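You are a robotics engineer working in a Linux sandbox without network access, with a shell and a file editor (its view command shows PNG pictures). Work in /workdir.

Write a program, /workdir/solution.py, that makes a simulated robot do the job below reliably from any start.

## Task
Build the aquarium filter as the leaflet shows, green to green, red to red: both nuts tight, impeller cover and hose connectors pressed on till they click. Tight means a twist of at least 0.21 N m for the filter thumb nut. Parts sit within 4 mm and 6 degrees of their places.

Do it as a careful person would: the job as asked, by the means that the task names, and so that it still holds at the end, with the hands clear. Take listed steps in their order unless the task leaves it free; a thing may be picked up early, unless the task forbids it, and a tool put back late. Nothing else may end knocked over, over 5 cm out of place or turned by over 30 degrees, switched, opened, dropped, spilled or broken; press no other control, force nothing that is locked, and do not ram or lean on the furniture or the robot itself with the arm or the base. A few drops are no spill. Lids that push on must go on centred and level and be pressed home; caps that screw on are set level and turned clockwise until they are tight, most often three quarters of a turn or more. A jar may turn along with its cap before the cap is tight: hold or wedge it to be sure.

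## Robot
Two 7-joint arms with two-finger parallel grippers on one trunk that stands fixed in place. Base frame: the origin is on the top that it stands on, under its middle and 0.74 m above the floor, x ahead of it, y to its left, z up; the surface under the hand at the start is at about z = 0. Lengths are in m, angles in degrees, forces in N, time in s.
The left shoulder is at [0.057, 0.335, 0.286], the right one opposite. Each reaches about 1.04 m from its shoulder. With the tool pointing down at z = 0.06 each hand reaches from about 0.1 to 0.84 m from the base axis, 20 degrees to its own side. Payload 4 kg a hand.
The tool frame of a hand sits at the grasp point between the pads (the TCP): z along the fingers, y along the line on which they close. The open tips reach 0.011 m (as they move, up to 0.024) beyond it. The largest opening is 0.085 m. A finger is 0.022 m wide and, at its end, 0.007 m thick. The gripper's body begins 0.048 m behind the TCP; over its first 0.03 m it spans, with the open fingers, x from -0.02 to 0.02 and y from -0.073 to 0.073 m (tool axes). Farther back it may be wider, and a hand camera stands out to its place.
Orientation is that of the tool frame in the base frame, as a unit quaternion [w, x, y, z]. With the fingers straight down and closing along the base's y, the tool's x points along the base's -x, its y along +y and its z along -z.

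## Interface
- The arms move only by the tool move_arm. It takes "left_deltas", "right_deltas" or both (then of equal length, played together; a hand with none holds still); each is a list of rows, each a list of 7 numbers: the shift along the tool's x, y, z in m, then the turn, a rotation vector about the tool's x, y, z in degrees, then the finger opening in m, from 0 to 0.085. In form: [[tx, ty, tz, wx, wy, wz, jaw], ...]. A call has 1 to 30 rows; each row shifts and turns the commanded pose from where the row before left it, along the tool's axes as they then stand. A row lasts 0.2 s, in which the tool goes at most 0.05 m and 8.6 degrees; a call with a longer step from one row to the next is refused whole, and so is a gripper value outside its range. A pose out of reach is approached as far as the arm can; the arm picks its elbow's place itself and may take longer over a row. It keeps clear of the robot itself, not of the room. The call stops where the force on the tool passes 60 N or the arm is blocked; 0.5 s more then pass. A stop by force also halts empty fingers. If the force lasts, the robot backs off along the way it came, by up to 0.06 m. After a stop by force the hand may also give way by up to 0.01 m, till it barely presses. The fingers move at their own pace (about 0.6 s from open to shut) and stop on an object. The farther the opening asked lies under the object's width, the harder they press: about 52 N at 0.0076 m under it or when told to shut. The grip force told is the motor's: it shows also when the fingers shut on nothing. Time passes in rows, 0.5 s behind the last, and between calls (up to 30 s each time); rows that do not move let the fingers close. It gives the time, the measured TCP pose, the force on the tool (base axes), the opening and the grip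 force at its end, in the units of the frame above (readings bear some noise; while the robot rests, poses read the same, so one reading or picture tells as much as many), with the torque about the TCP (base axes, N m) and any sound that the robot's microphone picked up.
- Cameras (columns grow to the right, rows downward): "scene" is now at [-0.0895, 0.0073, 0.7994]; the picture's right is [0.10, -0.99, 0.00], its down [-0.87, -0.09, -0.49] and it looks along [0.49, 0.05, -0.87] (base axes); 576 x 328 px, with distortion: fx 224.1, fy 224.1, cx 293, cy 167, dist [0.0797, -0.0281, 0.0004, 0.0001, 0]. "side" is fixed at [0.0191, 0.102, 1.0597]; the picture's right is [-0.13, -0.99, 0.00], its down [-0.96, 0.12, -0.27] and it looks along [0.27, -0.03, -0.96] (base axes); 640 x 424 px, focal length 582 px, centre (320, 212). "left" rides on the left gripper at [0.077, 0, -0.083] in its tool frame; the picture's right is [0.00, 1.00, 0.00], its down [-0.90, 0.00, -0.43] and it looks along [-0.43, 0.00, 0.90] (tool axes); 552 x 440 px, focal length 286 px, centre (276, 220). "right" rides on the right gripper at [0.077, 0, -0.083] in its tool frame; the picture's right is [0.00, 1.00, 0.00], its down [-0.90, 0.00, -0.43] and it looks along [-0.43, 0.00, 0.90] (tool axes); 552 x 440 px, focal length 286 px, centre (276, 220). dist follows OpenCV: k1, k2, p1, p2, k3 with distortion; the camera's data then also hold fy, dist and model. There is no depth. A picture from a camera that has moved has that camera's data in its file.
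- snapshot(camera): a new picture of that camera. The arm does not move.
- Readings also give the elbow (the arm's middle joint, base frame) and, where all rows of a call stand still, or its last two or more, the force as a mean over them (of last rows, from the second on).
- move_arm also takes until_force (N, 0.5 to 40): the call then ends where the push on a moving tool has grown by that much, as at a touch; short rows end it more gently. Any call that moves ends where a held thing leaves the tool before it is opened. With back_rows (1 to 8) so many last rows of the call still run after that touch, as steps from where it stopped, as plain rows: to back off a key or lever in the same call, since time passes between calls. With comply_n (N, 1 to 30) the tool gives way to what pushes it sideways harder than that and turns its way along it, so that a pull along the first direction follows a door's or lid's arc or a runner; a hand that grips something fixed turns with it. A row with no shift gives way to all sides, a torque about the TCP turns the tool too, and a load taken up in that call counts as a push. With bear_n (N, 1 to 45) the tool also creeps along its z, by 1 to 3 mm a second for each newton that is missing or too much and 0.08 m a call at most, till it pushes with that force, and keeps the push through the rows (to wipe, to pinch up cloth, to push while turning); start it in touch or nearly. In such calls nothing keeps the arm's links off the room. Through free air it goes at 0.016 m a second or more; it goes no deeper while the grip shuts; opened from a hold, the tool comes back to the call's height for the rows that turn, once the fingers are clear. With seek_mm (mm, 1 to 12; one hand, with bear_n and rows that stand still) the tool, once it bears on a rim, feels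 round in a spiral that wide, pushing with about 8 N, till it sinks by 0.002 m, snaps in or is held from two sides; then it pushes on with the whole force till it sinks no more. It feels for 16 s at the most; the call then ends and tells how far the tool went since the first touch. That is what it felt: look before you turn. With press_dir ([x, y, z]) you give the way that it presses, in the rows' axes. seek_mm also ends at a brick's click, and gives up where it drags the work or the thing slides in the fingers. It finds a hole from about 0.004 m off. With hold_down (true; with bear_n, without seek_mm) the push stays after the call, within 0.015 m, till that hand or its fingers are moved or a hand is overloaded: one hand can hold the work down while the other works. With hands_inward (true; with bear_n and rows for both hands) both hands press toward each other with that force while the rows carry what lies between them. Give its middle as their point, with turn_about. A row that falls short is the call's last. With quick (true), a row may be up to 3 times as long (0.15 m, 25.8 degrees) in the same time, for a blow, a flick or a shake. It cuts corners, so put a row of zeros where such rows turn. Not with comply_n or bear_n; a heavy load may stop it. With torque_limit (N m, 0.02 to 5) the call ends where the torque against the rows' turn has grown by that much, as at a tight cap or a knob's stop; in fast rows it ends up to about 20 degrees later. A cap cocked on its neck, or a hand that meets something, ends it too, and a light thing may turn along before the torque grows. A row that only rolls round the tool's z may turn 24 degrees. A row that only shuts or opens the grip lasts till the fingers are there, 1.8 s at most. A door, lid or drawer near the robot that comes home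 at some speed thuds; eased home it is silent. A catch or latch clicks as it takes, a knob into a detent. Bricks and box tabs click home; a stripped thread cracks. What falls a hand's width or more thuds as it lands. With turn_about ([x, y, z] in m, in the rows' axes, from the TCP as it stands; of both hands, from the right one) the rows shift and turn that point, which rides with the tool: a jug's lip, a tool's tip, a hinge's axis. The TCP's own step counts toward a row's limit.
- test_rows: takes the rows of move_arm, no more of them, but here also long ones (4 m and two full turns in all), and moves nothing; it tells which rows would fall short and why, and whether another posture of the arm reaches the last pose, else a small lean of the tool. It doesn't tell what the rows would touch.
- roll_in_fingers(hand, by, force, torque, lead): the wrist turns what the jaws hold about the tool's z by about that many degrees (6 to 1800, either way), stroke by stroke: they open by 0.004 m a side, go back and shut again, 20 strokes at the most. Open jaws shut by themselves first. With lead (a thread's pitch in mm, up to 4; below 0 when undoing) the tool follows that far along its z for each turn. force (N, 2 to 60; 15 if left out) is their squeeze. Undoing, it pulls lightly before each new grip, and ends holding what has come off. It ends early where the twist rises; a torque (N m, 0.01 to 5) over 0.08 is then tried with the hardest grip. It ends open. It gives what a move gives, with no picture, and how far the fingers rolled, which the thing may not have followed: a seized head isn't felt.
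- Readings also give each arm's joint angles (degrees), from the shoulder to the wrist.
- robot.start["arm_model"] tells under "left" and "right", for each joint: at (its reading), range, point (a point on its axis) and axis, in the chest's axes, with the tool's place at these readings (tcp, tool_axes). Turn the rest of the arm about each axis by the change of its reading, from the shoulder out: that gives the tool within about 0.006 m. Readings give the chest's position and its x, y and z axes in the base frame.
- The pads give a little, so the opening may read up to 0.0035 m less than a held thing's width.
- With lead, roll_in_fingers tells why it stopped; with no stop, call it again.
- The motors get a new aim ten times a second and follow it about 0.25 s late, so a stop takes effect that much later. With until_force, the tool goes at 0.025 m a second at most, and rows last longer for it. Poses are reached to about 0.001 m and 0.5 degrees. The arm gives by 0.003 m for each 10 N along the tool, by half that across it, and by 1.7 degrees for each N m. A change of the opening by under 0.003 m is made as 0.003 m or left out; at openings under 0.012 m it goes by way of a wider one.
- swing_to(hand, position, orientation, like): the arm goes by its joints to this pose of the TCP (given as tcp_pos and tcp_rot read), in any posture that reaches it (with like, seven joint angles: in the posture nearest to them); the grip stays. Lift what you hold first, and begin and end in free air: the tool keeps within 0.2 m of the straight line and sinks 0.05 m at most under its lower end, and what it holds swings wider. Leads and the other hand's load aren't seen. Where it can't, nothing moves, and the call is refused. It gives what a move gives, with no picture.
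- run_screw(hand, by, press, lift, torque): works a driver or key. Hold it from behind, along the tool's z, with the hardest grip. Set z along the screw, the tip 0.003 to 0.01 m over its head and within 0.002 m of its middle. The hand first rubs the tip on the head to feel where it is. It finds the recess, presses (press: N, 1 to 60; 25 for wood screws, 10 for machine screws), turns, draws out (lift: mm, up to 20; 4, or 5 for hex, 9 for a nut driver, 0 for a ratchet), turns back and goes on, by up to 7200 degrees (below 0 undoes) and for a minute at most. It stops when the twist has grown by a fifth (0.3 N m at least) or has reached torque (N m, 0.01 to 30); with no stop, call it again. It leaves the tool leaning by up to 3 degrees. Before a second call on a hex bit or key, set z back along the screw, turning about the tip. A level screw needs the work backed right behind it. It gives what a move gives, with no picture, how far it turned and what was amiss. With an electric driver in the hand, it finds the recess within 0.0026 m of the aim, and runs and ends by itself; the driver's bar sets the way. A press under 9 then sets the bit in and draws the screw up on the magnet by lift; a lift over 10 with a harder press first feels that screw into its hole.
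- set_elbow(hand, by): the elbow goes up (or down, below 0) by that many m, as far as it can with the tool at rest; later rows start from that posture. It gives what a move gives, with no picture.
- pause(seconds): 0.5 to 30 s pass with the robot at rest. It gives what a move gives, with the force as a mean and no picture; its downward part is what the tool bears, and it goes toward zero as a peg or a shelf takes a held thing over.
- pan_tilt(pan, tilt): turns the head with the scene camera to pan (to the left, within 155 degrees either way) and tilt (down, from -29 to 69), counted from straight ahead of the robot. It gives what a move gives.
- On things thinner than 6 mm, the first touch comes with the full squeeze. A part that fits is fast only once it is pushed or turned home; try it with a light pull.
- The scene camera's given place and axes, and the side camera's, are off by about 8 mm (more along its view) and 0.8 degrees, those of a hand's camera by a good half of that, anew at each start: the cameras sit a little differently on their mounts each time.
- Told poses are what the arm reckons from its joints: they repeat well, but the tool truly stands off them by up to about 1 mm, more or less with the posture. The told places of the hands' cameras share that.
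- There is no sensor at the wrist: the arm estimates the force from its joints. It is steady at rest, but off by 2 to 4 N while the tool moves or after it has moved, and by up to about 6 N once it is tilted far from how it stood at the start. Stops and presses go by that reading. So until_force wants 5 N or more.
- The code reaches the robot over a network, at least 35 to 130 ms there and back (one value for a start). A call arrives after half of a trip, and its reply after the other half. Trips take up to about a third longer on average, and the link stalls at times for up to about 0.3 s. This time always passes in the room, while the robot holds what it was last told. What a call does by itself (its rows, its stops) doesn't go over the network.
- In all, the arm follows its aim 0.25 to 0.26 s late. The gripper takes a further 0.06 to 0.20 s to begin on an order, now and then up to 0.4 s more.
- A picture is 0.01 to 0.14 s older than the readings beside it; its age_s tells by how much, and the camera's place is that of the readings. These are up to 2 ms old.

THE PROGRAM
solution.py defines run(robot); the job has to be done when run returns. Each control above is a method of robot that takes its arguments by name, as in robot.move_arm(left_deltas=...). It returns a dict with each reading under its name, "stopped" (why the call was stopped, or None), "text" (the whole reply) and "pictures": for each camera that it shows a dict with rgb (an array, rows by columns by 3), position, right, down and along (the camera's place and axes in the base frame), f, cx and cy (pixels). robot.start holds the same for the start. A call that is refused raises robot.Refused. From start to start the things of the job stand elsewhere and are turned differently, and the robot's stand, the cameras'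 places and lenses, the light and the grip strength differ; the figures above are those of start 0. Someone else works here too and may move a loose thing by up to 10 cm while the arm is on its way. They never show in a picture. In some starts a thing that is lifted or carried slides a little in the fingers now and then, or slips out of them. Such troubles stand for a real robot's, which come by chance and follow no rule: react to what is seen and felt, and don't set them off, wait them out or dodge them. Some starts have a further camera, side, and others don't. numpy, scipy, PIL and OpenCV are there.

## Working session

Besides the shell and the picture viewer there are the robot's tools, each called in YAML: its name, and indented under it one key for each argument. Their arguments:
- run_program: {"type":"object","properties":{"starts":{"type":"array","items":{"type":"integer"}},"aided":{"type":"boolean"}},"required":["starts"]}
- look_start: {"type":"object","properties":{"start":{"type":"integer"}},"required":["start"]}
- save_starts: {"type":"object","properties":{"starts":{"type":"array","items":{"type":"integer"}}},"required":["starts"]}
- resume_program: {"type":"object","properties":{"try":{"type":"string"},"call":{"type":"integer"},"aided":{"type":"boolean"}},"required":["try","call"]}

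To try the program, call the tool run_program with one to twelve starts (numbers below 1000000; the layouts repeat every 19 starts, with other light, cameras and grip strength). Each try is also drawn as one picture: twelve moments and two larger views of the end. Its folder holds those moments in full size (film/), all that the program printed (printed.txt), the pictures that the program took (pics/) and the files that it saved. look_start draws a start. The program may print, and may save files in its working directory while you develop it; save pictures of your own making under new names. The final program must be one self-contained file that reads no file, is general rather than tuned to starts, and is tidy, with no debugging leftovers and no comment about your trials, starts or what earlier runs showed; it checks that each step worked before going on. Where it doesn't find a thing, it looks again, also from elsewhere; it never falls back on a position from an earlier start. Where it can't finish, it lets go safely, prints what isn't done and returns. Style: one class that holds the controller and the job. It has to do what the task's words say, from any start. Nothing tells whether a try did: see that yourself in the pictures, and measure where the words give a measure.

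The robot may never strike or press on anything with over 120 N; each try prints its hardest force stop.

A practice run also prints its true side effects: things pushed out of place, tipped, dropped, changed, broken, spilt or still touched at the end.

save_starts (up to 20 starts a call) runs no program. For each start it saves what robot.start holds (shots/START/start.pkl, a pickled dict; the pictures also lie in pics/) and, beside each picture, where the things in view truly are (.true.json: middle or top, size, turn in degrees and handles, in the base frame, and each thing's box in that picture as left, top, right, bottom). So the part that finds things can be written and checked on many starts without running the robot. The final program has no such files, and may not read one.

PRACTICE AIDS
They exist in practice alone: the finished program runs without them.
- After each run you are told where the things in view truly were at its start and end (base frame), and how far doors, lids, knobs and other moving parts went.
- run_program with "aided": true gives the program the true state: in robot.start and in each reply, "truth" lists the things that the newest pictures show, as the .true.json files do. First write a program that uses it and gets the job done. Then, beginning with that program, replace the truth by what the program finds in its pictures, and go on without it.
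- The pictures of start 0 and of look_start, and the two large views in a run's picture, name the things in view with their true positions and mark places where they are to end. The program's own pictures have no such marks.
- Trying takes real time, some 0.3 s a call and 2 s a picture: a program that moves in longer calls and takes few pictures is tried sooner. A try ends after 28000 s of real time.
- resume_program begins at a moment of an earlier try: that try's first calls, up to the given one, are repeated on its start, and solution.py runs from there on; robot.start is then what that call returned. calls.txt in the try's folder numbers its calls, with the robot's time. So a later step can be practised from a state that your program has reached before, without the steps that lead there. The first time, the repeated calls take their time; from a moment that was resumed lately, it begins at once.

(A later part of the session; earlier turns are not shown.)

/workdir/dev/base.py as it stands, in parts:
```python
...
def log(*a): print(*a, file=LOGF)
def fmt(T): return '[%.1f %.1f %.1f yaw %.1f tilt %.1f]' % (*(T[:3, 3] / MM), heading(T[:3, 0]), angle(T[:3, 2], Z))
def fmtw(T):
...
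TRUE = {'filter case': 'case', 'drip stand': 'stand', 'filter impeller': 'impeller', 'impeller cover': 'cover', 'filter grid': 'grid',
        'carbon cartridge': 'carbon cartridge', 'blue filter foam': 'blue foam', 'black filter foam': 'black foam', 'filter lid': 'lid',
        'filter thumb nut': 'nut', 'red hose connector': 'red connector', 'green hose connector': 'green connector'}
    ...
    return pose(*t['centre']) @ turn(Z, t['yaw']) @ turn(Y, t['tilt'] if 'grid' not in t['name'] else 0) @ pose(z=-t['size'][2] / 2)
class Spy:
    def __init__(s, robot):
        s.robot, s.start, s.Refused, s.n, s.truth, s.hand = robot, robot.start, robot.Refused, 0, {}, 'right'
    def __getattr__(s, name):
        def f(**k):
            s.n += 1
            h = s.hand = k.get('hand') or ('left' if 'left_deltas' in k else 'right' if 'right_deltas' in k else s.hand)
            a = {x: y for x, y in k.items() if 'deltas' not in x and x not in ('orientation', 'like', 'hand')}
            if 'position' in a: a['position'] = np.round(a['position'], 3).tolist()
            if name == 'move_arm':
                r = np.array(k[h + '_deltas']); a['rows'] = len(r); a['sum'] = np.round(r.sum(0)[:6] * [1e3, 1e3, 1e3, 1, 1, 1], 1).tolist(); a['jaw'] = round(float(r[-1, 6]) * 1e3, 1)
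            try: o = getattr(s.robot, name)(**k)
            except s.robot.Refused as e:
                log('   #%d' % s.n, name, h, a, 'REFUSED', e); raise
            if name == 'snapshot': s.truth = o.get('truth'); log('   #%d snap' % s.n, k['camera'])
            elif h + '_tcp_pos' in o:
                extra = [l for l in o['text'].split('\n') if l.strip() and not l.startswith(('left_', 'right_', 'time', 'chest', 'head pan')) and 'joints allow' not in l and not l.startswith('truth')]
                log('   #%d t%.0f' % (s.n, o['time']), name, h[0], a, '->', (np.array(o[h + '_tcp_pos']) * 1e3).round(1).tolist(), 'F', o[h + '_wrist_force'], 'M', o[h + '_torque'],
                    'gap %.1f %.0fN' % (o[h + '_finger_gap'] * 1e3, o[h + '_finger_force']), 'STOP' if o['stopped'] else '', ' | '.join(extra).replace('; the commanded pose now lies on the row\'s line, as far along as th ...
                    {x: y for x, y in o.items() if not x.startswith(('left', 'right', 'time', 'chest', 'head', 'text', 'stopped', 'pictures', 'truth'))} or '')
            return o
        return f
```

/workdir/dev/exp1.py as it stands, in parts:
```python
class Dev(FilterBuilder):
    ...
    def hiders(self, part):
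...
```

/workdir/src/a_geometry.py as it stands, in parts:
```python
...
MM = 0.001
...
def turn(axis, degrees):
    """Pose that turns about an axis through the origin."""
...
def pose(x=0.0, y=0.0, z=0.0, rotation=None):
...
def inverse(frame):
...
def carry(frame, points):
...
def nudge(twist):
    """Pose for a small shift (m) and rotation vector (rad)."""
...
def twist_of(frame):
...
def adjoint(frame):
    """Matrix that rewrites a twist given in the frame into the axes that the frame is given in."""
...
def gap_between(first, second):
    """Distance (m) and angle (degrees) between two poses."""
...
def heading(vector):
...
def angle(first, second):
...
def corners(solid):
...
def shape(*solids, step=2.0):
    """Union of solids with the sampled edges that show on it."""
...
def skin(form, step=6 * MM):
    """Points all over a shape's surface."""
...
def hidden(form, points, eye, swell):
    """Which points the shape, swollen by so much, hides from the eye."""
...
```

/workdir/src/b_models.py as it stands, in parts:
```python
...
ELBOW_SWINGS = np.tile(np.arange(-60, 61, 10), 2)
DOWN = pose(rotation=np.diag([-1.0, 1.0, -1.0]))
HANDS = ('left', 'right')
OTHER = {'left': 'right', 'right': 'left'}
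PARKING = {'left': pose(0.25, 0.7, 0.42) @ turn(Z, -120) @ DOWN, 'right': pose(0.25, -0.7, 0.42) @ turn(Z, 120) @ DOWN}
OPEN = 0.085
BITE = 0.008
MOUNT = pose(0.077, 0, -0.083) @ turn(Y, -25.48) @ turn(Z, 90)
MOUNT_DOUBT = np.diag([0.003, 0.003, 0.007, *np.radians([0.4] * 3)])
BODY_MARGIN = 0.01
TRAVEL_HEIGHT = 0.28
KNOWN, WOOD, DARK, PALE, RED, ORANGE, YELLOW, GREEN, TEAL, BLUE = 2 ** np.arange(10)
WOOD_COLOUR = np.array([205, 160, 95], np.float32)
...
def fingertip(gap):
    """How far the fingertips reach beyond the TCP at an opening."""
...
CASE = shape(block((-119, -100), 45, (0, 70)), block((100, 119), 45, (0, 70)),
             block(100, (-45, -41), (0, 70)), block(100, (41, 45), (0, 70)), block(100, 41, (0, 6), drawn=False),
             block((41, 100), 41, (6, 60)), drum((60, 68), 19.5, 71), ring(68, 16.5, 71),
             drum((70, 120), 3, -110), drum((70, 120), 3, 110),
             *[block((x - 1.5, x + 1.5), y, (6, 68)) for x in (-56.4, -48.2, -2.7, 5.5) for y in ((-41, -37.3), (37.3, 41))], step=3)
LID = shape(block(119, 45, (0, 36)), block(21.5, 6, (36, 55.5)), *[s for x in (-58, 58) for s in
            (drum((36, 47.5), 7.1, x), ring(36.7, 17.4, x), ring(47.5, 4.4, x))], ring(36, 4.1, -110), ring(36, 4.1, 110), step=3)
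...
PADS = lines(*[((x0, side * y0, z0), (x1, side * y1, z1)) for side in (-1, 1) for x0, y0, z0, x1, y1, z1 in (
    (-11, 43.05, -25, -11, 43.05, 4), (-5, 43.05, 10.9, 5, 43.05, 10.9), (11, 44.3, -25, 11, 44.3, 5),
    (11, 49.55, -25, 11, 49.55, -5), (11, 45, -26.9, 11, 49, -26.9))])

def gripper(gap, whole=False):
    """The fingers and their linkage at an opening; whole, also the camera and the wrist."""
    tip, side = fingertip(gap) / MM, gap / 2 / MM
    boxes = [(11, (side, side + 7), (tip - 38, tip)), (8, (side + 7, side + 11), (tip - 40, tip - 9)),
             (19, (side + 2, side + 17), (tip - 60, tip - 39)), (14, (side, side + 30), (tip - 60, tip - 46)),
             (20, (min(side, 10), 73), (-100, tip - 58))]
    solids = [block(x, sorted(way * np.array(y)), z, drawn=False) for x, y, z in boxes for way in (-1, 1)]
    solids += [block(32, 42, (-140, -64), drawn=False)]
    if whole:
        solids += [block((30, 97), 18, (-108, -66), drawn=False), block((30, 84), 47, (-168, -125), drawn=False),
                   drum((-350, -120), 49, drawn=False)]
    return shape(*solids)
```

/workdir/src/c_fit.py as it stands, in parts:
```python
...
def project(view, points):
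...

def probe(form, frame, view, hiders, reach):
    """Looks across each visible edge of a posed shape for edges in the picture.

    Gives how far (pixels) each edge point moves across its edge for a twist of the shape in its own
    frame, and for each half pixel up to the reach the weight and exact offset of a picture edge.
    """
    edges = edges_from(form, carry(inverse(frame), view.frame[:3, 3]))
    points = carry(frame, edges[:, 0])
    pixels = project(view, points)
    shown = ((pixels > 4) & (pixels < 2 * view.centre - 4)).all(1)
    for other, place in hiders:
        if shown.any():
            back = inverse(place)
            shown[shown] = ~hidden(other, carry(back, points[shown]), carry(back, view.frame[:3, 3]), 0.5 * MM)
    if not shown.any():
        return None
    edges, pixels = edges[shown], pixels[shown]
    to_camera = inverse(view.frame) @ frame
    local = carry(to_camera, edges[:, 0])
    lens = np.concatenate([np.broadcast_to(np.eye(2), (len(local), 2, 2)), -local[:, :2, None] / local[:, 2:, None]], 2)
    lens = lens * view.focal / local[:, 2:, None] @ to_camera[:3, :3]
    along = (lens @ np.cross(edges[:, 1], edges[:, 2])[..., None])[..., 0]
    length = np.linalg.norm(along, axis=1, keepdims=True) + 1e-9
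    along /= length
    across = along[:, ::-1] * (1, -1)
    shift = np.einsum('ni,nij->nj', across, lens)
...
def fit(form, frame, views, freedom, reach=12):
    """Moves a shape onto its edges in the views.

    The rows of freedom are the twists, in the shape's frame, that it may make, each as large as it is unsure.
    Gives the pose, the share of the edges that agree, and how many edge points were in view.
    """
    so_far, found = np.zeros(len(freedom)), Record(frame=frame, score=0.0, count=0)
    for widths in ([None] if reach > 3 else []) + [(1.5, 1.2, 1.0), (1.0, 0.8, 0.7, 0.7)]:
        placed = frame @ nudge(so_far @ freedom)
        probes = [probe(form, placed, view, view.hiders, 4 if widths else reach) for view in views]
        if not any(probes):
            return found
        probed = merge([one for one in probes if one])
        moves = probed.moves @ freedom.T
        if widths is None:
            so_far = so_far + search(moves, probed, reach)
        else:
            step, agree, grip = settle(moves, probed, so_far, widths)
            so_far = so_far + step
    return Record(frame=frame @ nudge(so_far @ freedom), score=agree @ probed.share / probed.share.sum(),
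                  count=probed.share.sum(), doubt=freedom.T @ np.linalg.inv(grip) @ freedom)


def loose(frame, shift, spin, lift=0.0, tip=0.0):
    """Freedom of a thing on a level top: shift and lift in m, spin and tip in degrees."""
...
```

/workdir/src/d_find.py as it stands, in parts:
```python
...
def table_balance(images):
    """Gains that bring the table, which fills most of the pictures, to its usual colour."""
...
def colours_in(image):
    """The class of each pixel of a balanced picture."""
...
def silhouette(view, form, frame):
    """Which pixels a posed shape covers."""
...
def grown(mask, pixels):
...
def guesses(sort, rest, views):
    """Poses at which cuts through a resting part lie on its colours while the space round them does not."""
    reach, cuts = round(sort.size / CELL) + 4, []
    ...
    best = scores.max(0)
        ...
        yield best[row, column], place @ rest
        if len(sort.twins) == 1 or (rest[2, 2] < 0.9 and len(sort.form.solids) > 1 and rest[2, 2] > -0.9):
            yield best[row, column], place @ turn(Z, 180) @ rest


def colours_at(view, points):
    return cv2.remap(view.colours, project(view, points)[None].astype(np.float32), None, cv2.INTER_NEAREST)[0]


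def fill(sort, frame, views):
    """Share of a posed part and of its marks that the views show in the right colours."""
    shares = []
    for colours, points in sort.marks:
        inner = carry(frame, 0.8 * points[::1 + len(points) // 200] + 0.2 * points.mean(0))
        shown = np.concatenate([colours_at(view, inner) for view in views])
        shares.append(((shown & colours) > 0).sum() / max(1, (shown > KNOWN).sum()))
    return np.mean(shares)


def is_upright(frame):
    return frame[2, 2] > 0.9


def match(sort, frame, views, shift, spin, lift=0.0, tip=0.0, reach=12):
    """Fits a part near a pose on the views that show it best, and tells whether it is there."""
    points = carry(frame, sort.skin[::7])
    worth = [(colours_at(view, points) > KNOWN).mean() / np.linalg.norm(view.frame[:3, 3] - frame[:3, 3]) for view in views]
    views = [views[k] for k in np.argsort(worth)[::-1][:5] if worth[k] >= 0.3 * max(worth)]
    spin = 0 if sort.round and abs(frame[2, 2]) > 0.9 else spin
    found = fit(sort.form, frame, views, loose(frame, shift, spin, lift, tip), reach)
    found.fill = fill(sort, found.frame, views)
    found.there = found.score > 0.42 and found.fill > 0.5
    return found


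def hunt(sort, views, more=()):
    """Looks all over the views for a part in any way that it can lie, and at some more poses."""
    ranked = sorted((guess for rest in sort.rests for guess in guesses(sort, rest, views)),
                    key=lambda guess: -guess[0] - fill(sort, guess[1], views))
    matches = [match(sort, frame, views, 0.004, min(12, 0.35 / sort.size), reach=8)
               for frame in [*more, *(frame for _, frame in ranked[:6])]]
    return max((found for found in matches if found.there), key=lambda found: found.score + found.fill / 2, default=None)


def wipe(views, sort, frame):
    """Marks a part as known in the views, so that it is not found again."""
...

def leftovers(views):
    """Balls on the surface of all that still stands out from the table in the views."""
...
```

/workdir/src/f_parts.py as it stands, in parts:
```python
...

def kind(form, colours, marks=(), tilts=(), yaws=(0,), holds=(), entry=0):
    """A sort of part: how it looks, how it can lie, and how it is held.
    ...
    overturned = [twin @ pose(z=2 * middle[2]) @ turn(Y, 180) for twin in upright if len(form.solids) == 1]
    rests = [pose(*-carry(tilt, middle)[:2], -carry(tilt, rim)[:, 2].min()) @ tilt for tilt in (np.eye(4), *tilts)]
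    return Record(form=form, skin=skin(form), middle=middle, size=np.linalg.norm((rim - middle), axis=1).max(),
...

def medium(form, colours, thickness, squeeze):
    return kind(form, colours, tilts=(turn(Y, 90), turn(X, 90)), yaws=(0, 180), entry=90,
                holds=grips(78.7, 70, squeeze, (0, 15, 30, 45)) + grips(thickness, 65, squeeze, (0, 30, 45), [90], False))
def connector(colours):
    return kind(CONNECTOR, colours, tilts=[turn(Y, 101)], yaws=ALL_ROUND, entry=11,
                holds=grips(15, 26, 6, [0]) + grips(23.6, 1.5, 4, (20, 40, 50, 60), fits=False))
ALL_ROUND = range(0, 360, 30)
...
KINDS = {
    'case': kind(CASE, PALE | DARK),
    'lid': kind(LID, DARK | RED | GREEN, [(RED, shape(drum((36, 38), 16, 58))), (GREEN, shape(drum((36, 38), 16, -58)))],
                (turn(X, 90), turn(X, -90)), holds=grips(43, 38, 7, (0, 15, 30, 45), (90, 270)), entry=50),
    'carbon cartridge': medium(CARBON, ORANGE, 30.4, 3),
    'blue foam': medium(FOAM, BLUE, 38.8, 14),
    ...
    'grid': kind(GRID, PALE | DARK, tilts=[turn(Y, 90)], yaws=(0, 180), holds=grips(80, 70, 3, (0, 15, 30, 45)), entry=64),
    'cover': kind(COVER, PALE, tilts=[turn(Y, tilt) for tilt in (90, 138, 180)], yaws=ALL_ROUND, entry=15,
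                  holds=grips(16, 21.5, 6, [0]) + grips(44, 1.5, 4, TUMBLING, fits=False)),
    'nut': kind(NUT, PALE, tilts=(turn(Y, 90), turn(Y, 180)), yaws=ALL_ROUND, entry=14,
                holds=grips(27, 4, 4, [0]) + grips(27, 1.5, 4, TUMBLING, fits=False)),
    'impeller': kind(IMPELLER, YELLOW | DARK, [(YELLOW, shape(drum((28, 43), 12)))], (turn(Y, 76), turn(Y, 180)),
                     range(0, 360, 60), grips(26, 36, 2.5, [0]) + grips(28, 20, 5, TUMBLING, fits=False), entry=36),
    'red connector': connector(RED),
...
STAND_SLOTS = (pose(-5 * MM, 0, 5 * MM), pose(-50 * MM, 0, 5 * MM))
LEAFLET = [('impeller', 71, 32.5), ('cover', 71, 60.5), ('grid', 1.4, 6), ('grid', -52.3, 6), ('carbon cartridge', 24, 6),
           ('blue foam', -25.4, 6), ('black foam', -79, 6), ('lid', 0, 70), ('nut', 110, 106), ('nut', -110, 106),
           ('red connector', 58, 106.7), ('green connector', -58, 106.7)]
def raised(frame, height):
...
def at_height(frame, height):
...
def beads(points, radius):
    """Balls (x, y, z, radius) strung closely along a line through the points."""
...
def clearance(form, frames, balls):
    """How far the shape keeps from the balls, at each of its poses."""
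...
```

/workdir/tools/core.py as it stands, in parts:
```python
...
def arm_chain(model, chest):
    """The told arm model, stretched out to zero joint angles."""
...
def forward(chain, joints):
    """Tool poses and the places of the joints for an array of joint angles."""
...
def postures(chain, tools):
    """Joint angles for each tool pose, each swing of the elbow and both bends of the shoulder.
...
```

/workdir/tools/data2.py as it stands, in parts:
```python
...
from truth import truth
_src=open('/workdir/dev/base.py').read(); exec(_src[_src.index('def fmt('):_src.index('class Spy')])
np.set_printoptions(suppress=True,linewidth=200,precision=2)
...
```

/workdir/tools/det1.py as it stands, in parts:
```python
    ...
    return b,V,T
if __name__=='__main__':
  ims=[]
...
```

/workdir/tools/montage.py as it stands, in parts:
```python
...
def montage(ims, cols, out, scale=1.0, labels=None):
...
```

View /workdir/view/a.png

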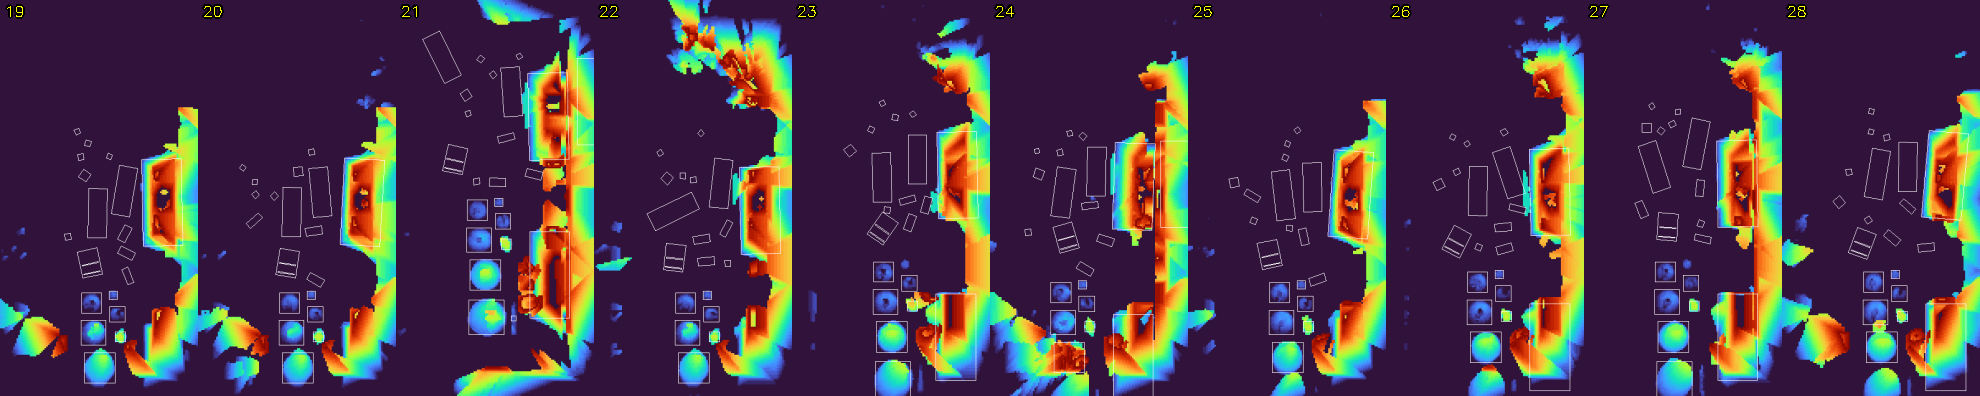

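```bash
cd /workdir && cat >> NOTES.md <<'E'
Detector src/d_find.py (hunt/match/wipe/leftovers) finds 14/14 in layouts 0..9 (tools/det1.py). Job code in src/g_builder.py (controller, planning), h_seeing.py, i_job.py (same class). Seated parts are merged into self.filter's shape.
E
python3 - <<'E'
s=open('src/c_fit.py').read()
s=s.replace('''def probe(form, frame, view, hiders, reach):''','''def visible(view, points):
    """Which points lie inside the picture with nothing known in front of them."""
    pixels, eye, middle = project(view, points), view.frame[:3, 3], points.mean(0)
    shown = ((pixels > 4) & (pixels < 2 * view.centre - 4)).all(1)
    sight = np.linspace(eye, middle, 30)
    for form, frame in view.hiders:
        back = inverse(frame)
        near = carry(back, sight)
        apart = np.maximum(form.corners.min(0) - near, near - form.corners.max(0)).max(1).min()
        if shown.any() and apart < np.ptp(points, axis=0).max():
            shown[shown] = ~hidden(form, carry(back, points[shown]), carry(back, eye), 0.5 * MM)
    return shown


def probe(form, frame, view, reach):''')
a=s.index("    points = carry(frame, edges[:, 0])\n    pixels"); b=s.index("    to_camera =")
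s=s[:a]+'''    edges = edges[visible(view, carry(frame, edges[:, 0]))]
    if not len(edges):
        return None
    pixels = project(view, carry(frame, edges[:, 0]))
'''+s[b:]
s=s.replace("probe(form, placed, view, view.hiders, 4 if","probe(form, placed, view, 4 if")
open('src/c_fit.py','w').write(s)

s=open('src/d_find.py').read()
a=s.index("def colours_at("); b=s.index("def wipe(")
s=s[:a]+'''def colours_at(view, points):
    """The colours that a view shows at points; zero where they are out of sight."""
    pixels = project(view, points)[None].astype(np.float32)
    return cv2.remap(view.colours, pixels, None, cv2.INTER_NEAREST)[0] * visible(view, points)


def views_on(sort, frame, views):
    """The views that show a posed part best, and the largest share of it that any of them shows."""
    points = carry(frame, sort.skin[::1 + len(sort.skin) // 40])
    shares = np.array([(colours_at(view, points) > KNOWN).mean() for view in views])
    worth = shares / [np.linalg.norm(view.frame[:3, 3] - frame[:3, 3]) for view in views]
    return [views[k] for k in np.argsort(-worth)[:5] if worth[k] >= 0.3 * worth.max()], shares.max()


def fill(sort, frame, views):
    """Share of a posed part and of its marks that the views show in the right colours."""
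    shares = []
    for colours, points in sort.marks:
        inner = carry(frame, 0.8 * points[::1 + len(points) // 150] + 0.2 * points.mean(0))
        shown = np.concatenate([colours_at(view, inner) for view in views])
        shares.append((((shown & colours) > 0).sum() + 3) / ((shown > KNOWN).sum() + 4))
    return np.mean(shares)


def match(sort, frame, views, freedom, reach=12):
    """Fits a part near a pose on the views that show it best, and tells whether it is there."""
    views = views_on(sort, frame, views)[0]
    found = fit(sort.form, frame, views, freedom, reach)
    found.fill = fill(sort, found.frame, views)
    found.there = found.score > 0.42 and found.fill > 0.5
    found.worth = found.score + found.fill / 2
    return found


def play(sort, frame, shift, lift=0.0, tip=0.0):
    """Freedom of a part to shift, and to turn by as much as moves its outline that far."""
    spin = 0 if sort.round and abs(frame[2, 2]) > 0.9 else math.degrees(shift / sort.size)
    return loose(frame, shift, spin, lift, tip)


def best_of(matches):
    return max((found for found in matches if found.there), key=lambda found: found.worth, default=None)


def hunt(sort, views, more=()):
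    """Looks all over the views for a part in any way that it can lie, and at some more poses."""
    ranked = sorted(((score + fill(sort, frame, views_on(sort, frame, views)[0]), frame)
                     for rest in sort.rests for score, frame in guesses(sort, rest, views)), key=lambda guess: -guess[0])
    return best_of(match(sort, frame, views, play(sort, frame, 0.004), 8)
                   for frame in [*more, *(frame for _, frame in ranked[:6])])


'''+s[b:]
s=s.replace('''        if len(sort.twins) == 1 or (rest[2, 2] < 0.9 and len(sort.form.solids) > 1 and rest[2, 2] > -0.9):
''','''        if len(sort.twins) == 1 or sort.round and abs(rest[2, 2]) < 0.9:
''')
s=s.replace('''def wipe(views, sort, frame):''','''def blank_out(view, balls):
    """Marks what the balls cover in a view as not shown."""
    local = carry(inverse(view.frame), balls[:, :3])
    for pixel, place, radius in zip(project(view, balls[:, :3]), local, balls[:, 3]):
        if place[2] > 0.12:
            size = view.focal * radius * np.linalg.norm(place) / place[2] ** 2
            cv2.circle(view.colours, np.rint(pixel).astype(int).tolist(), round(size), 0, -1)


def wipe(views, sort, frame):''')
open('src/d_find.py','w').write(s)

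s=open('src/f_parts.py').read()
s=s.replace('''def kind(form, colours, marks=(), tilts=(), yaws=(0,), holds=(), entry=0):''','''def kind(form, colours, marks=(), tilts=(LEVEL,), yaws=(0,), holds=(), entry=0):''')
s=s.replace("for tilt in (np.eye(4), *tilts)]","for tilt in tilts]")
s=s.replace("tilts=(turn(Y, 90), turn(X, 90))","tilts=(LEVEL, turn(Y, 90), turn(X, 90))").replace("tilts=[turn(Y, 101)]","tilts=(LEVEL, turn(Y, 101))")
s=s.replace("(turn(X, 90), turn(X, -90))","(LEVEL, turn(X, 90), turn(X, -90))").replace("for tilt in (90, 138, 180)]","for tilt in (0, 90, 138, 180)]")
s=s.replace("tilts=(turn(Y, 90), turn(Y, 180))","tilts=[turn(Y, tilt) for tilt in (0, 90, 180)]").replace("(turn(Y, 76), turn(Y, 180)),\n                     range(0, 360, 60), grips","\n                     [turn(Y, tilt) for tilt in (0, 76, 180)], range(0, 360, 60),\n                     grips")
s=s.replace("'case': kind(CASE, PALE | DARK)","'case': kind(CASE, PALE | DARK | ORANGE | BLUE | RED | GREEN)")
s=s.replace('''def medium(''','''def with_part(sort, part, seat):
    """The filter's kind once a part sits in it; of the added parts only the lid lends its edges to a fit."""
    added = [Record(**{**vars(solid), 'frame': seat @ solid.frame, 'drawn': solid.drawn and part.form is LID})
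             for solid in part.form.solids]
    grown_up = kind(shape(*sort.form.solids, *added, step=3), sort.colours)
    grown_up.rests = sort.rests
    return grown_up


def medium(''')
s+='''

def lowest(form, frame):
    return carry(frame, form.corners)[:, 2].min()


def points_down(tool):
    """Whether a tool pose reaches down steeply enough, with its fingers closing along a level line."""
    return tool[2, 2] < -0.42 and abs(tool[2, 1]) < 0.2
'''
open('src/f_parts.py','w').write(s)
s=open('src/b_models.py').read()
s=s.replace("DOWN = pose(","LEVEL = np.eye(4)\nDOWN = pose(",1)
s=s.replace("KNOWN, WOOD","SURVEY_HEIGHT = 0.42\nSURVEY = [(0.25, 0.65, 180), (0.35, 0.7, -90), (0.3, 0.45, 0), (0.3, 0.38, 180), (0.55, 0.45, 180), (0.55, 0.12, 180),\n          (0.25, 0.12, 180), (0.35, 0, 90), (0.25, 0.12, 0)]\nPITCH = 2\nTIGHT = 0.3\nTRIES = 7\nKNOWN, WOOD",1)
s=s.replace("def gripper(gap, whole=False):","@functools.lru_cache\ndef gripper(gap, whole=False):")
open('src/b_models.py','w').write(s)
s=open('src/a_geometry.py').read()
open('src/a_geometry.py','w').write("import functools\n"+s)
E
cat > src/g_builder.py <<'E'


# ---------------------------------------------------------------- the robot and its job

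class FilterBuilder:
    """Drives the two arms and builds the filter. A setback raises RuntimeError, and the step is tried again."""

    def __init__(self, robot):
        self.robot, self.reading = robot, robot.start
        self.chains = {hand: arm_chain(robot.start['arm_model'][hand], robot.start['chest position']) for hand in HANDS}
        self.aims = {hand: self.tool(hand) for hand in HANDS}
        self.jaw = {hand: OPEN for hand in HANDS}
        self.cameras = {}
        self.hand, self.load, self.clicked = 'right', None, False
        self.parts = [Record(name=name, sort=sort, frame=None, lost=True)
                      for name, sort in KINDS.items() for _ in range(2 if name in ('grid', 'nut') else 1)]
        self.filter = self.parts[0]
        self.clutter = np.zeros((0, 4))
        self.spots = np.zeros((0, 2))

    # ------------------------------------------------------------ controller

    @staticmethod
    def expect(condition, trouble):
        if not condition:
            raise RuntimeError(trouble)

    def call(self, control, **arguments):
        self.reading = getattr(self.robot, control)(**arguments)
        self.clicked |= any(word in str(self.reading.get('heard')) for word in ('snap', 'click'))
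        return self.reading['stopped']

    def tool(self, hand=None):
        hand = hand or self.hand
        w, x, y, z = self.reading[hand + '_tcp_rot']
        return pose(*self.reading[hand + '_tcp_pos'], Rotation.from_quat([x, y, z, w]).as_matrix())

    def joints(self, hand):
        return np.array(self.reading[hand + '_joint angles'])

    def felt(self, name):
        return self.reading[f'{self.hand}_{name}']

    @property
    def aim(self):
        """The commanded pose of the working hand, which the rows of its next call start from."""
        return self.aims[self.hand]

    def follow(self, goal):
        shift, turned = gap_between(goal, self.tool())
        self.aims[self.hand] = goal if shift < 0.0025 and turned < 1.2 else self.tool()

    def glide(self, goal, pace=0.035, **options):
        """Moves the tool straight to the goal, by the pace (m) a row at most; tells why it stopped short, if it did."""
        start = self.aim
        twist = twist_of(inverse(start) @ goal)
        count = max(1, math.ceil(max(np.linalg.norm(twist[:3]) / pace, np.linalg.norm(twist[3:]) / 0.12) - 1e-6))
        rows = np.array([[*(twist[:3] @ nudge(twist * k / count)[:3, :3] / count), *np.degrees(twist[3:] / count),
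                          self.jaw[self.hand]] for k in range(count)])
        for first in range(0, count, 30):
            stopped = self.call('move_arm', **{self.hand + '_deltas': rows[first:first + 30].tolist()}, **options)
            if stopped:
                got = (inverse(start) @ self.tool())[:3, 3]
                goal = start @ nudge(twist * (got @ twist[:3]) / (twist[:3] @ twist[:3] + 1e-12))
                break
        self.follow(goal)
        return stopped

    def move(self, goal, pace=0.035):
        stopped = self.glide(goal, pace)
        self.expect(not stopped, stopped)
        self.expect(gap_between(goal, self.tool())[0] < 0.006, 'the hand fell short')

    def feel(self, goal, pace, force):
        """Moves till the push has grown by the force; tells whether it met something."""
        stopped = self.glide(goal, pace, until_force=force)
        self.expect('left the tool' not in str(stopped), stopped)
        return bool(stopped)

    def bear(self, force, **options):
        """Pushes straight down with a force for a while."""
        self.call('move_arm', **{self.hand + '_deltas': [[0] * 6 + [self.jaw[self.hand]]] * 5}, bear_n=force,
                  press_dir=(-Z @ self.aim[:3, :3]).tolist(), **options)
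        self.aims[self.hand] = self.tool()

    def ease(self):
        """Takes back a push that the arm still keeps up."""
        self.glide(raised(self.aim, max(0.0, self.felt('wrist_force')[2] - 2) * 0.0003))

    def set_jaw(self, gap):
        self.jaw[self.hand] = float(np.clip(gap, 0, OPEN))
        self.glide(self.aim)

    def grasps(self):
        return self.felt('finger_force') > 2.5 and self.felt('finger_gap') > 0.002

    def swing(self, goal, joints):
        x, y, z, w = Rotation.from_matrix(goal[:3, :3]).as_quat().tolist()
        stopped = self.call('swing_to', hand=self.hand, position=goal[:3, 3].tolist(), orientation=[w, x, y, z],
                            like=joints.tolist())
        self.follow(goal)
        self.expect(not stopped, stopped)

    # ------------------------------------------------------------ keeping clear

    def frame_balls(self):
        """Balls that fill the mast and the arms' pedestals."""
        mast = turn(Z, self.reading['head pan, tilt'][0])
        return np.concatenate([
            beads([(0, 0, 0), (0, 0, 0.07)], 0.047), beads(carry(mast, [(-0.11, 0, 0.1), (0.055, 0, 0.1)]), 0.028),
            beads(carry(mast, [(0, 0, 0.1), (-0.12, 0, 0.8)]), 0.025),
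            *[beads([chain.points[0] * (1, 1, 0), chain.points[1]], 0.052) for chain in self.chains.values()]])

    def body(self, hand):
        """Balls that fill the robot's frame and the other arm where it is parked."""
        other = self.chains[OTHER[hand]]
        joints, room = postures(other, [PARKING[OTHER[hand]]])
        tool, places = forward(other, joints[0, room[0].argmax()])
        return np.r_[self.frame_balls(), beads([*places[1::2], tool[:3, 3]], 0.06)]

    def standing(self, but=None):
        """The parts whose places are known, save the one in the hand."""
        return [part for part in self.parts if not part.lost and part is not but and not (self.load and part is self.load.part)]

    def things(self, but=None):
        """Balls that stand for all that is on the table."""
        skins = [np.pad(carry(part.frame, part.sort.skin), ((0, 0), (0, 1))) for part in self.standing(but)]
        return np.concatenate([self.clutter, *skins])

    def stances(self, hand, goals, top):
        """For each goal and posture, the joint angles high over it and how awkward it is to go down from there."""
        columns = [at_height(goal, height) for goal in goals for height in (goal[2, 3], max(top, goal[2, 3]))]
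        joints, room = postures(self.chains[hand], columns)
        links = forward(self.chains[hand], joints)[1][..., 3:6:2, :]
        forearm = np.linspace(links[..., 0, :], links[..., 1, :], 5)
        body = self.body(hand)
        body = body[np.linalg.norm(body[:, :2] - self.chains[hand].points[0, :2], axis=1) > 0.02]
        apart = (cdist(forearm.reshape(-1, 3), body[:, :3]) - body[:, 3]).min(1).reshape(forearm.shape[:-1]).min(0)
        cost = (np.where(room > 3, np.maximum(25 - room, 0) / 10, np.inf) + np.abs(ELBOW_SWINGS) / 60
                + np.abs(joints[..., [0, 2, 6]]).sum(-1) / 400 + np.maximum(0.11 - apart, 0) * 60)
        return joints[1::2], cost.reshape(len(goals), 2, -1).max(1)

    def easiest(self, hand, goals, gap, but=None):
        """Cost and number of the tool pose that is easiest to go down to with this opening."""
        numbers = [k for k, goal in enumerate(goals) if points_down(goal)]
        best = (np.inf, None)
        if numbers:
            costs = self.stances(hand, [goals[k] for k in numbers], TRAVEL_HEIGHT)[1].min(1)
            whole, balls = gripper(gap, True), np.r_[self.things(but), self.body(hand) + (0, 0, 0, BODY_MARGIN)]
            for cost, k in sorted(zip(costs, numbers)):
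                if cost + 1 < best[0] and lowest(whole, goals[k]) > 0:
                    room = clearance(whole, [raised(goals[k], height) for height in (0, 0.02, 0.05, 0.1, 0.17)], balls).min()
                    if room > 0.0007:
                        best = min(best, (cost + 0.02 / min(room, 0.02), k))
        return best

    def travel(self, hand, goal):
        """Gets the other arm out of the way and brings the hand straight over the goal."""
        self.park(OTHER[hand])
        self.hand = hand
        self.cross(goal)

    def park(self, hand):
        if gap_between(self.tool(hand), PARKING[hand])[0] > 0.02:
            self.hand = hand
            self.cross(PARKING[hand])

    def routes(self, goal):
        """Swings to a pose over the goal that clear all on the table, the lowest and easiest first."""
        chain, balls = self.chains[self.hand], self.things()
        balls = balls[balls[:, 2] > 0.05]
        forms = [(gripper(self.jaw[self.hand], True), LEVEL)]
        if self.load and self.load.hand == self.hand:
            forms.append((self.load.part.sort.form, self.load.hold))
        for height in TRAVEL_HEIGHT + np.arange(5) * 0.05:
            start = at_height(self.aim, max(height, self.aim[2, 3]))
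            end = at_height(goal, max(height, goal[2, 3]))
            first = postures(chain, [start])[0][0]
            first = first[np.abs(first - self.joints(self.hand)).sum(1).argmin()]
            (lasts,), (cost,) = self.stances(self.hand, [goal], height)
            cost = cost + np.abs(lasts - first).sum(1) / 600
            for k in np.argsort(cost)[:min(3, np.isfinite(cost).sum())]:
                path = forward(chain, np.linspace(first, lasts[k], 24))[0]
                if min(clearance(form, path @ hold, balls).min() for form, hold in forms) > 0.03:
                    yield start, end, lasts[k]

    def cross(self, goal):
        """Goes up and across, and ends straight over the goal."""
        for start, end, joints in self.routes(goal):
            if start[2, 3] > self.aim[2, 3] + 0.002:
                stopped = self.glide(start)
                self.expect(not stopped, stopped)
            try:
                return self.swing(end, joints)
            except self.robot.Refused:
                continue
        raise RuntimeError(f'the {self.hand} hand finds no way')
E
cat > src/h_seeing.py <<'E'

    # ------------------------------------------------------------ seeing

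    def snap(self):
        """A picture from the working hand's camera at rest."""
        self.call('pause', seconds=0.5)
        picture = self.robot.snapshot(camera=self.hand)['pictures'][self.hand]
        axes = Rotation.from_matrix(np.transpose([picture['right'], picture['down'], picture['along']])).as_matrix()
        arms = [beads(forward(self.chains[hand], self.joints(hand))[1][1:6], 0.05) for hand in HANDS]
        return Record(hand=self.hand, image=picture['rgb'].astype(np.float32), told=pose(*picture['position'], axes),
                      focal=picture['f'], centre=np.array([picture['cx'], picture['cy']]) - 0.5, tool=self.tool(),
                      gap=self.felt('finger_gap'), body=np.concatenate([self.frame_balls(), *arms]))

    def calibrate(self, views):
        """Finds how a camera sits on its hand from the open fingers, which stand still in all its pictures."""
        told = np.mean([(inverse(view.tool) @ view.told)[:3, 3] for view in views], 0)
        blend = Record(image=np.mean([view.image for view in views], 0), frame=MOUNT, focal=views[0].focal,
                       centre=views[0].centre, hiders=[])
        freedom = MOUNT_DOUBT @ adjoint(MOUNT).T
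        rough = [fit(PADS, pose(*MOUNT[:3, 2] * along), [blend], freedom, 40) for along in np.arange(-0.021, 0.022, 0.007)]
        pads = max((fit(PADS, found.frame, [blend], 0.4 * freedom, 8) for found in rough), key=lambda found: found.score)
        return Record(told=pose(*told, MOUNT[:3, :3]), true=inverse(pads.frame) @ MOUNT, score=pads.score,
                      balance=table_balance([view.image for view in views]))

    def develop(self, view):
        """Gives a picture its true pose and its colours."""
        camera = self.cameras[view.hand]
        view.tool = view.told @ inverse(camera.told)
        view.frame = view.tool @ camera.true
        view.colours = colours_in(view.image * camera.balance)
        view.hiders = [(gripper(view.gap), view.tool)]
        if self.load and self.load.hand == view.hand:
            self.load.part.frame = view.tool @ self.load.hold
        return view

    def look(self):
        return self.develop(self.snap())

    def sight(self, view, part):
        """The view with all other parts as things that may hide this one."""
        others = [(other.sort.form, other.frame) for other in self.parts if other is not part and not other.lost]
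        return [Record(**{**vars(view), 'hiders': view.hiders + others})]

    def overview(self, view):
        """Prepares a view for a search by taking the robot and its load out of it."""
        if self.load and self.load.hand == view.hand:
            view.hiders.append((self.load.part.sort.form, view.tool @ self.load.hold))
        for form, frame in view.hiders:
            view.colours[grown(silhouette(view, form, frame), 3)] = 0
        blank_out(view, view.body)
        return view

    def tour(self, hand, goals, enough=None):
        """Pictures from those of the tool poses that the hand can get to."""
        views = []
        for goal in goals:
            if len(views) != enough and np.isfinite(self.stances(hand, [goal], 0)[1].min()):
                try:
                    self.travel(hand, goal)
                except RuntimeError:
                    continue
                views.append(self.snap())
        return views

    def survey(self):
        """Looks over the whole table with both hands."""
        views = []
        for hand, side in (('right', -1), ('left', 1)):
            taken = self.tour(hand, [pose(x, side * y, SURVEY_HEIGHT) @ turn(Z, side * yaw) @ DOWN for x, y, yaw in SURVEY])
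            self.expect(len(taken) > 3, f'the {hand} hand cannot look round')
            if hand not in self.cameras:
                self.cameras[hand] = self.calibrate(taken)
            views += [self.overview(self.develop(view)) for view in taken]
        self.take_stock(views)
        self.clutter = leftovers(views)
        if not len(self.spots):
            feet = [chain.points[0] for chain in self.chains.values()] + [part.frame[:3, 3] for part in self.standing()]
            table = cv2.convexHull(np.float32(feet)[:, :2].copy())
            places = itertools.product(np.arange(0.1, 0.6, 0.03), np.arange(-0.8, 0.8, 0.03))
            self.spots = np.array([place for place in places if cv2.pointPolygonTest(table, place, False) > 0])

    def take_stock(self, views):
        """Checks the parts that the views show well, and hunts for those that are missing."""
        for part in self.standing():
            if views_on(part.sort, part.frame, views)[1] > 0.8:
                sights = [self.sight(view, part)[0] for view in views]
                part.lost = not match(part.sort, part.frame, sights, play(part.sort, part.frame, 0.002, 0.001), 6).there
        for part in self.standing():
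            wipe(views, part.sort, part.frame)
        for part in self.parts:
            if part.lost:
                places = [] if part.frame is None else [part.frame]
                if part.name == 'grid':
                    places += [other.frame @ slot for other in self.standing() if other.name == 'stand' for slot in STAND_SLOTS]
                found = hunt(part.sort, views, places)
                if found:
                    part.frame, part.lost = found.frame, False
                    wipe(views, part.sort, part.frame)

    def find(self, part):
        """Looks for a lost part from all sides of where it last was, and then over the whole table."""
        if part.lost and part.frame is not None:
            goals = [pose(*part.frame[:2, 3], 0.32) @ turn(Z, yaw) @ pose(-back) @ DOWN
                     for back in (0.04, 0.14, -0.06) for yaw in (0, 180, 90, 270)]
            views = []
            for hand in (self.hand, OTHER[self.hand]):
                views += [self.overview(self.develop(view)) for view in self.tour(hand, goals, 4 - len(views))]
            if views:
                self.take_stock(views)
        if part.lost:
            self.survey()
        self.expect(not part.lost, f'the {part.name} is not to be found')

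    def track(self, part, view, shift, tip=0.0):
        """Refines the pose of a part that should stand where it was last seen."""
        found = match(part.sort, part.frame, self.sight(view, part), play(part.sort, part.frame, shift, 0.0006, tip))
        part.lost = not found.there
        self.expect(found.there, f'the {part.name} is not where it was')
        part.frame = found.frame

    def check_load(self, view):
        """Finds how the part sits in the fingers, where it may have slid or swivelled."""
        part, hold = self.load.part, self.load.hold
        self.expect(self.grasps(), f'the {part.name} is out of the fingers')
        pinch = pose(z=fingertip(self.load.grip.width) - BITE)

        def attempt(slide, swivel):
            start = pinch @ pose(z=slide) @ turn(Y, swivel) @ inverse(pinch) @ hold
            freedom = np.diag([0.002, 0.0002, 0.002, *np.radians([0.3, 2.5, 0.5])]) @ adjoint(inverse(start) @ pinch).T
            return match(part.sort, view.tool @ start, self.sight(view, part), freedom, 14)

        found = attempt(0, 0)
        if not found.there or found.score < self.load.score - 0.12:
            found = best_of(attempt(slide, swivel) for slide in (-0.006, 0, 0.006) for swivel in range(-32, 33, 8))
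        self.load.sure = found is not None
        self.expect(found, f'the {part.name} is askew in the fingers')
        part.frame, self.load.hold, self.load.score = found.frame, inverse(view.tool) @ found.frame, found.score
E
cat > src/i_job.py <<'E'

    # ------------------------------------------------------------ choosing grips and places

    def picks(self, part, frame, grips_to_try):
        """For each hand and grip, the easiest way to take a part that lies at this pose."""
        ways = []
        for hand, grip in itertools.product(HANDS, grips_to_try):
            frames = [frame @ twin for twin in part.sort.twins]
            tools = [twin @ grip.frame for twin in frames]
            tools = [raised(tool, max(0, MM - lowest(gripper(grip.width), tool))) for tool in tools]
            cost, k = self.easiest(hand, tools, min(OPEN, grip.width + 0.018), part)
            if k is not None:
                ways.append(Record(cost=cost + grip.lean / 15 * grip.fits + 0.5 * (hand != self.hand), part=part, hand=hand,
                                   grip=grip, twin=part.sort.twins[k], hold=inverse(tools[k]) @ frames[k], score=0, sure=True))
        return sorted(ways, key=lambda way: way.cost)

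    def placing(self, way, frames):
        """Cost and number of the pose at which a held part is easiest to let go."""
        tools = [frame @ inverse(way.hold) for frame in frames]
        return self.easiest(way.hand, tools, min(OPEN, way.grip.width + 0.007), way.part)

    def seating(self, way, seat):
        """Cost of putting a part in with this hold, and its seat turned the easiest way."""
        seats = [seat @ twin for twin in way.part.sort.upright]
        cost, k = self.placing(way, [self.filter.frame @ raised(turned, 0.002) for turned in seats])
        return (cost, seats[k]) if way.grip.fits and k is not None else (np.inf, None)

    def direct_way(self, part, frame, seat):
        """The easiest way to take a part so that it can go straight into the filter, if there is one."""
        ways = self.picks(part, frame, [grip for grip in part.sort.grips if grip.fits])
        costs = [way.cost + self.seating(way, seat)[0] for way in ways]
        return ways[np.argmin(costs)] if np.isfinite(costs).any() else None

    def free_spots(self, part):
        """Places on the table with room for the part, the roomiest and nearest first."""
        balls = np.r_[self.things(part), self.frame_balls()]
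        room = (cdist(self.spots, balls[:, :2]) - balls[:, 3]).min(1) - part.sort.size
        worth = np.minimum(room, 0.08) - 0.1 * np.linalg.norm(self.spots - part.frame[:2, 3], axis=1)
        return [self.spots[k] for k in np.argsort(-worth)[:50] if room[k] > 0.01]

    def stopover(self, ways, seat):
        """One of the ways, and a pose on the table that brings the part nearer to going in."""
        part = ways[0].part
        spots = self.free_spots(part)
        for rest in part.sort.rests:
            for spot in spots:
                for way in ways:
                    lies = [rest @ twin for twin in part.sort.twins if points_down(rest @ twin @ inverse(way.hold))]
                    frames = [pose(*spot) @ turn(Z, yaw) @ lie for lie in lies[:1] for yaw in ALL_ROUND]
                    cost, k = self.placing(way, [raised(frame, 0.003) for frame in frames])
                    if cost < 5:
                        if rest[2, 2] < 0.9 or seat is None or self.direct_way(part, frames[k], seat):
                            return way, frames[k]
                        break
        raise RuntimeError(f'there is no place to set the {part.name} down')

    # ------------------------------------------------------------ taking and leaving

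    def pick(self, way):
        part, grip = way.part, way.grip
        part.frame = part.frame @ way.twin

        def goal(height):
            return raised(part.frame @ inverse(way.hold), height)

        self.jaw[way.hand] = min(OPEN, grip.width + 0.018)
        self.travel(way.hand, goal(0))
        tip = 0 if abs(part.frame[2, 2]) > 0.9 and part.frame[2, 3] < 0.003 else 1.5
        for height, shift in ((0.07, 0.003), (0.025, 0.0012)):
            self.move(goal(height))
            self.track(part, self.look(), shift, tip)
        self.move(goal(0.022))
        met = self.feel(goal(0), 0.004, 8)
        part.lost = met and gap_between(self.tool(), goal(0))[0] > 0.003
        self.expect(not part.lost, f'the fingers met something over the {part.name}')
        self.set_jaw(grip.width - grip.squeeze)
        self.load = way
        self.expect(self.grasps(), f'the fingers missed the {part.name}')
        self.move(raised(self.aim, 0.03), 0.01)
        self.check_load(self.look())

    def let_go(self):
        """Opens the fingers just clear of the part and draws them up off it."""
        load, self.load = self.load, None
        load.part.frame = self.tool() @ load.hold
        self.set_jaw(max(self.felt('finger_gap'), load.grip.width) + 0.007)
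        self.move(raised(self.aim, 0.03), 0.01)
        self.jaw[self.hand] = OPEN
        self.move(raised(self.aim, 0.03))

    def set_down(self, frame):
        part = self.load.part
        self.travel(self.load.hand, frame @ inverse(self.load.hold))
        self.move(raised(frame, 0.03) @ inverse(self.load.hold))
        self.check_load(self.look())
        self.move(raised(frame, 0.005) @ inverse(self.load.hold), 0.01)
        self.feel(raised(self.aim, -0.009), MM, 6)
        self.let_go()
        part.frame = frame

    def unload(self):
        """Lowers whatever the hand holds, however it holds it, onto a free place of the table."""
        part = self.load.part
        self.travel(self.load.hand, self.aims[self.load.hand])
        for spot in self.free_spots(part):
            goals = [pose(*spot, 0.03) @ turn(Z, yaw) @ DOWN for yaw in ALL_ROUND]
            k = self.easiest(self.hand, goals, OPEN, part)[1]
            if k is not None:
                self.travel(self.hand, goals[k])
                self.move(at_height(goals[k], 0.15))
                self.glide(at_height(goals[k], 0.022), 0.003, until_force=6)
                self.let_go()
                part.lost = True
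                return
        raise RuntimeError(f'there is no place to set the {part.name} down')

    # ------------------------------------------------------------ putting in

    def over(self, seat, height):
        """Tool pose that holds the part at a height over its seat."""
        return self.filter.frame @ raised(seat, height) @ inverse(self.load.hold)

    def height_over(self, seat):
        return (inverse(self.filter.frame @ seat) @ self.tool() @ self.load.hold)[2, 3]

    def line_up(self, seat):
        """Brings the part close over its seat, going by pictures that show both."""
        entry = self.load.part.sort.entry
        self.travel(self.load.hand, self.over(seat, 0))
        for height in (0.035, 0.009, 0.009, 0.009, 0.009):
            self.move(self.over(seat, entry + height))
            view = self.look()
            self.check_load(view)
            self.track(self.filter, view, 0.002 if height > 0.01 else 0.001, 0.1)
            shift, turned = gap_between(self.aim, self.over(seat, entry + height))
            if height < 0.01 and shift < 0.0015 and turned < 1.2:
                return self.move(self.over(seat, entry + 0.005))
        raise RuntimeError(f'the {self.load.part.name} does not keep still')

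    def lower(self, seat, height, pace, force):
        """Lowers the part to a height over its seat, or till it meets something; tells whether it did."""
        return self.feel(raised(self.aim, height - self.height_over(seat)), pace, force)

    def enter(self, seat):
        """Gets the part past the mouth of its seat, feeling for the way in if it catches on the rim."""
        entry = self.load.part.sort.entry
        self.lower(seat, entry - 0.007, MM, 6)
        if self.height_over(seat) > entry - 0.004:
            self.bear(8, seek_mm=2.5)
            self.ease()
        self.expect(self.height_over(seat) < entry - 0.004, f'the {self.load.part.name} catches on the rim')

    def slide_in(self, seat):
        """Lowers a loose part to its seat; one that sticks near the end drops the rest when it is let go."""
        if not self.lower(seat, 0.005, 0.003, 9):
            self.lower(seat, 0.002 if self.load.part.name == 'impeller' else -0.002, 0.0008, 6)
        self.expect(self.height_over(seat) < 0.3 * self.load.part.sort.entry, f'the {self.load.part.name} sticks')

    def press_home(self, seat):
        self.lower(seat, 0, MM, 6)
        for force in (14, 28, 45):
            if not self.clicked:
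                self.bear(force)
        if not self.clicked:
            self.glide(raised(self.aim, -0.003), 0.0005)
        self.ease()
        self.expect(self.clicked, f'the {self.load.part.name} does not click')

    def screw_tight(self, seat):
        self.set_jaw(self.load.grip.width + 0.008)
        centred = self.filter.frame @ raised(seat, self.height_over(seat)) @ self.load.grip.frame
        self.move(centred)
        self.load.hold = inverse(self.load.grip.frame)
        for _ in range(5):
            stopped = self.call('roll_in_fingers', hand=self.hand, by=1800, force=15, torque=TIGHT, lead=PITCH)
            self.aims[self.hand], self.jaw[self.hand] = self.tool(), self.felt('finger_gap')
            if stopped:
                break

    def confirm(self, part, seat):
        """Looks whether the part sits in its place; if so it counts as part of the filter from now on."""
        view = self.look()
        part.frame = self.filter.frame @ seat
        self.track(self.filter, view, 0.002, 0.1)
        starts = [self.filter.frame @ raised(seat, height) for height in np.arange(0, part.sort.entry + 0.008, 0.008)]
        for count in (1, len(starts)):
            found = best_of(match(part.sort, start, self.sight(view, part), play(part.sort, start, 0.0015, 0.003, 1))
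                            for start in starts[:count])
            if found and found.score > 0.55:
                break
        part.lost = found is None
        self.expect(found, f'the {part.name} is not in its place')
        part.frame = found.frame
        sits = inverse(self.filter.frame) @ found.frame
        off = sits[:3, 3] - seat[:3, 3]
        self.expect(np.abs(off).max() < 0.003 and angle(sits[:3, 2], Z) < 5, f'the {part.name} is not home')
        self.parts.remove(part)
        measured = pose(*sits[:2, 3], seat[2, 3]) @ turn(Z, heading(sits[:3, 0]))
        self.filter.sort = with_part(self.filter.sort, part.sort, measured)

    # ------------------------------------------------------------ the job

    def fetch(self, part, seat):
        """Gets the part into a hand so that it can go in, by way of the table if need be; gives its turned seat."""
        for _ in range(5):
            self.find(self.filter)
            if self.load:
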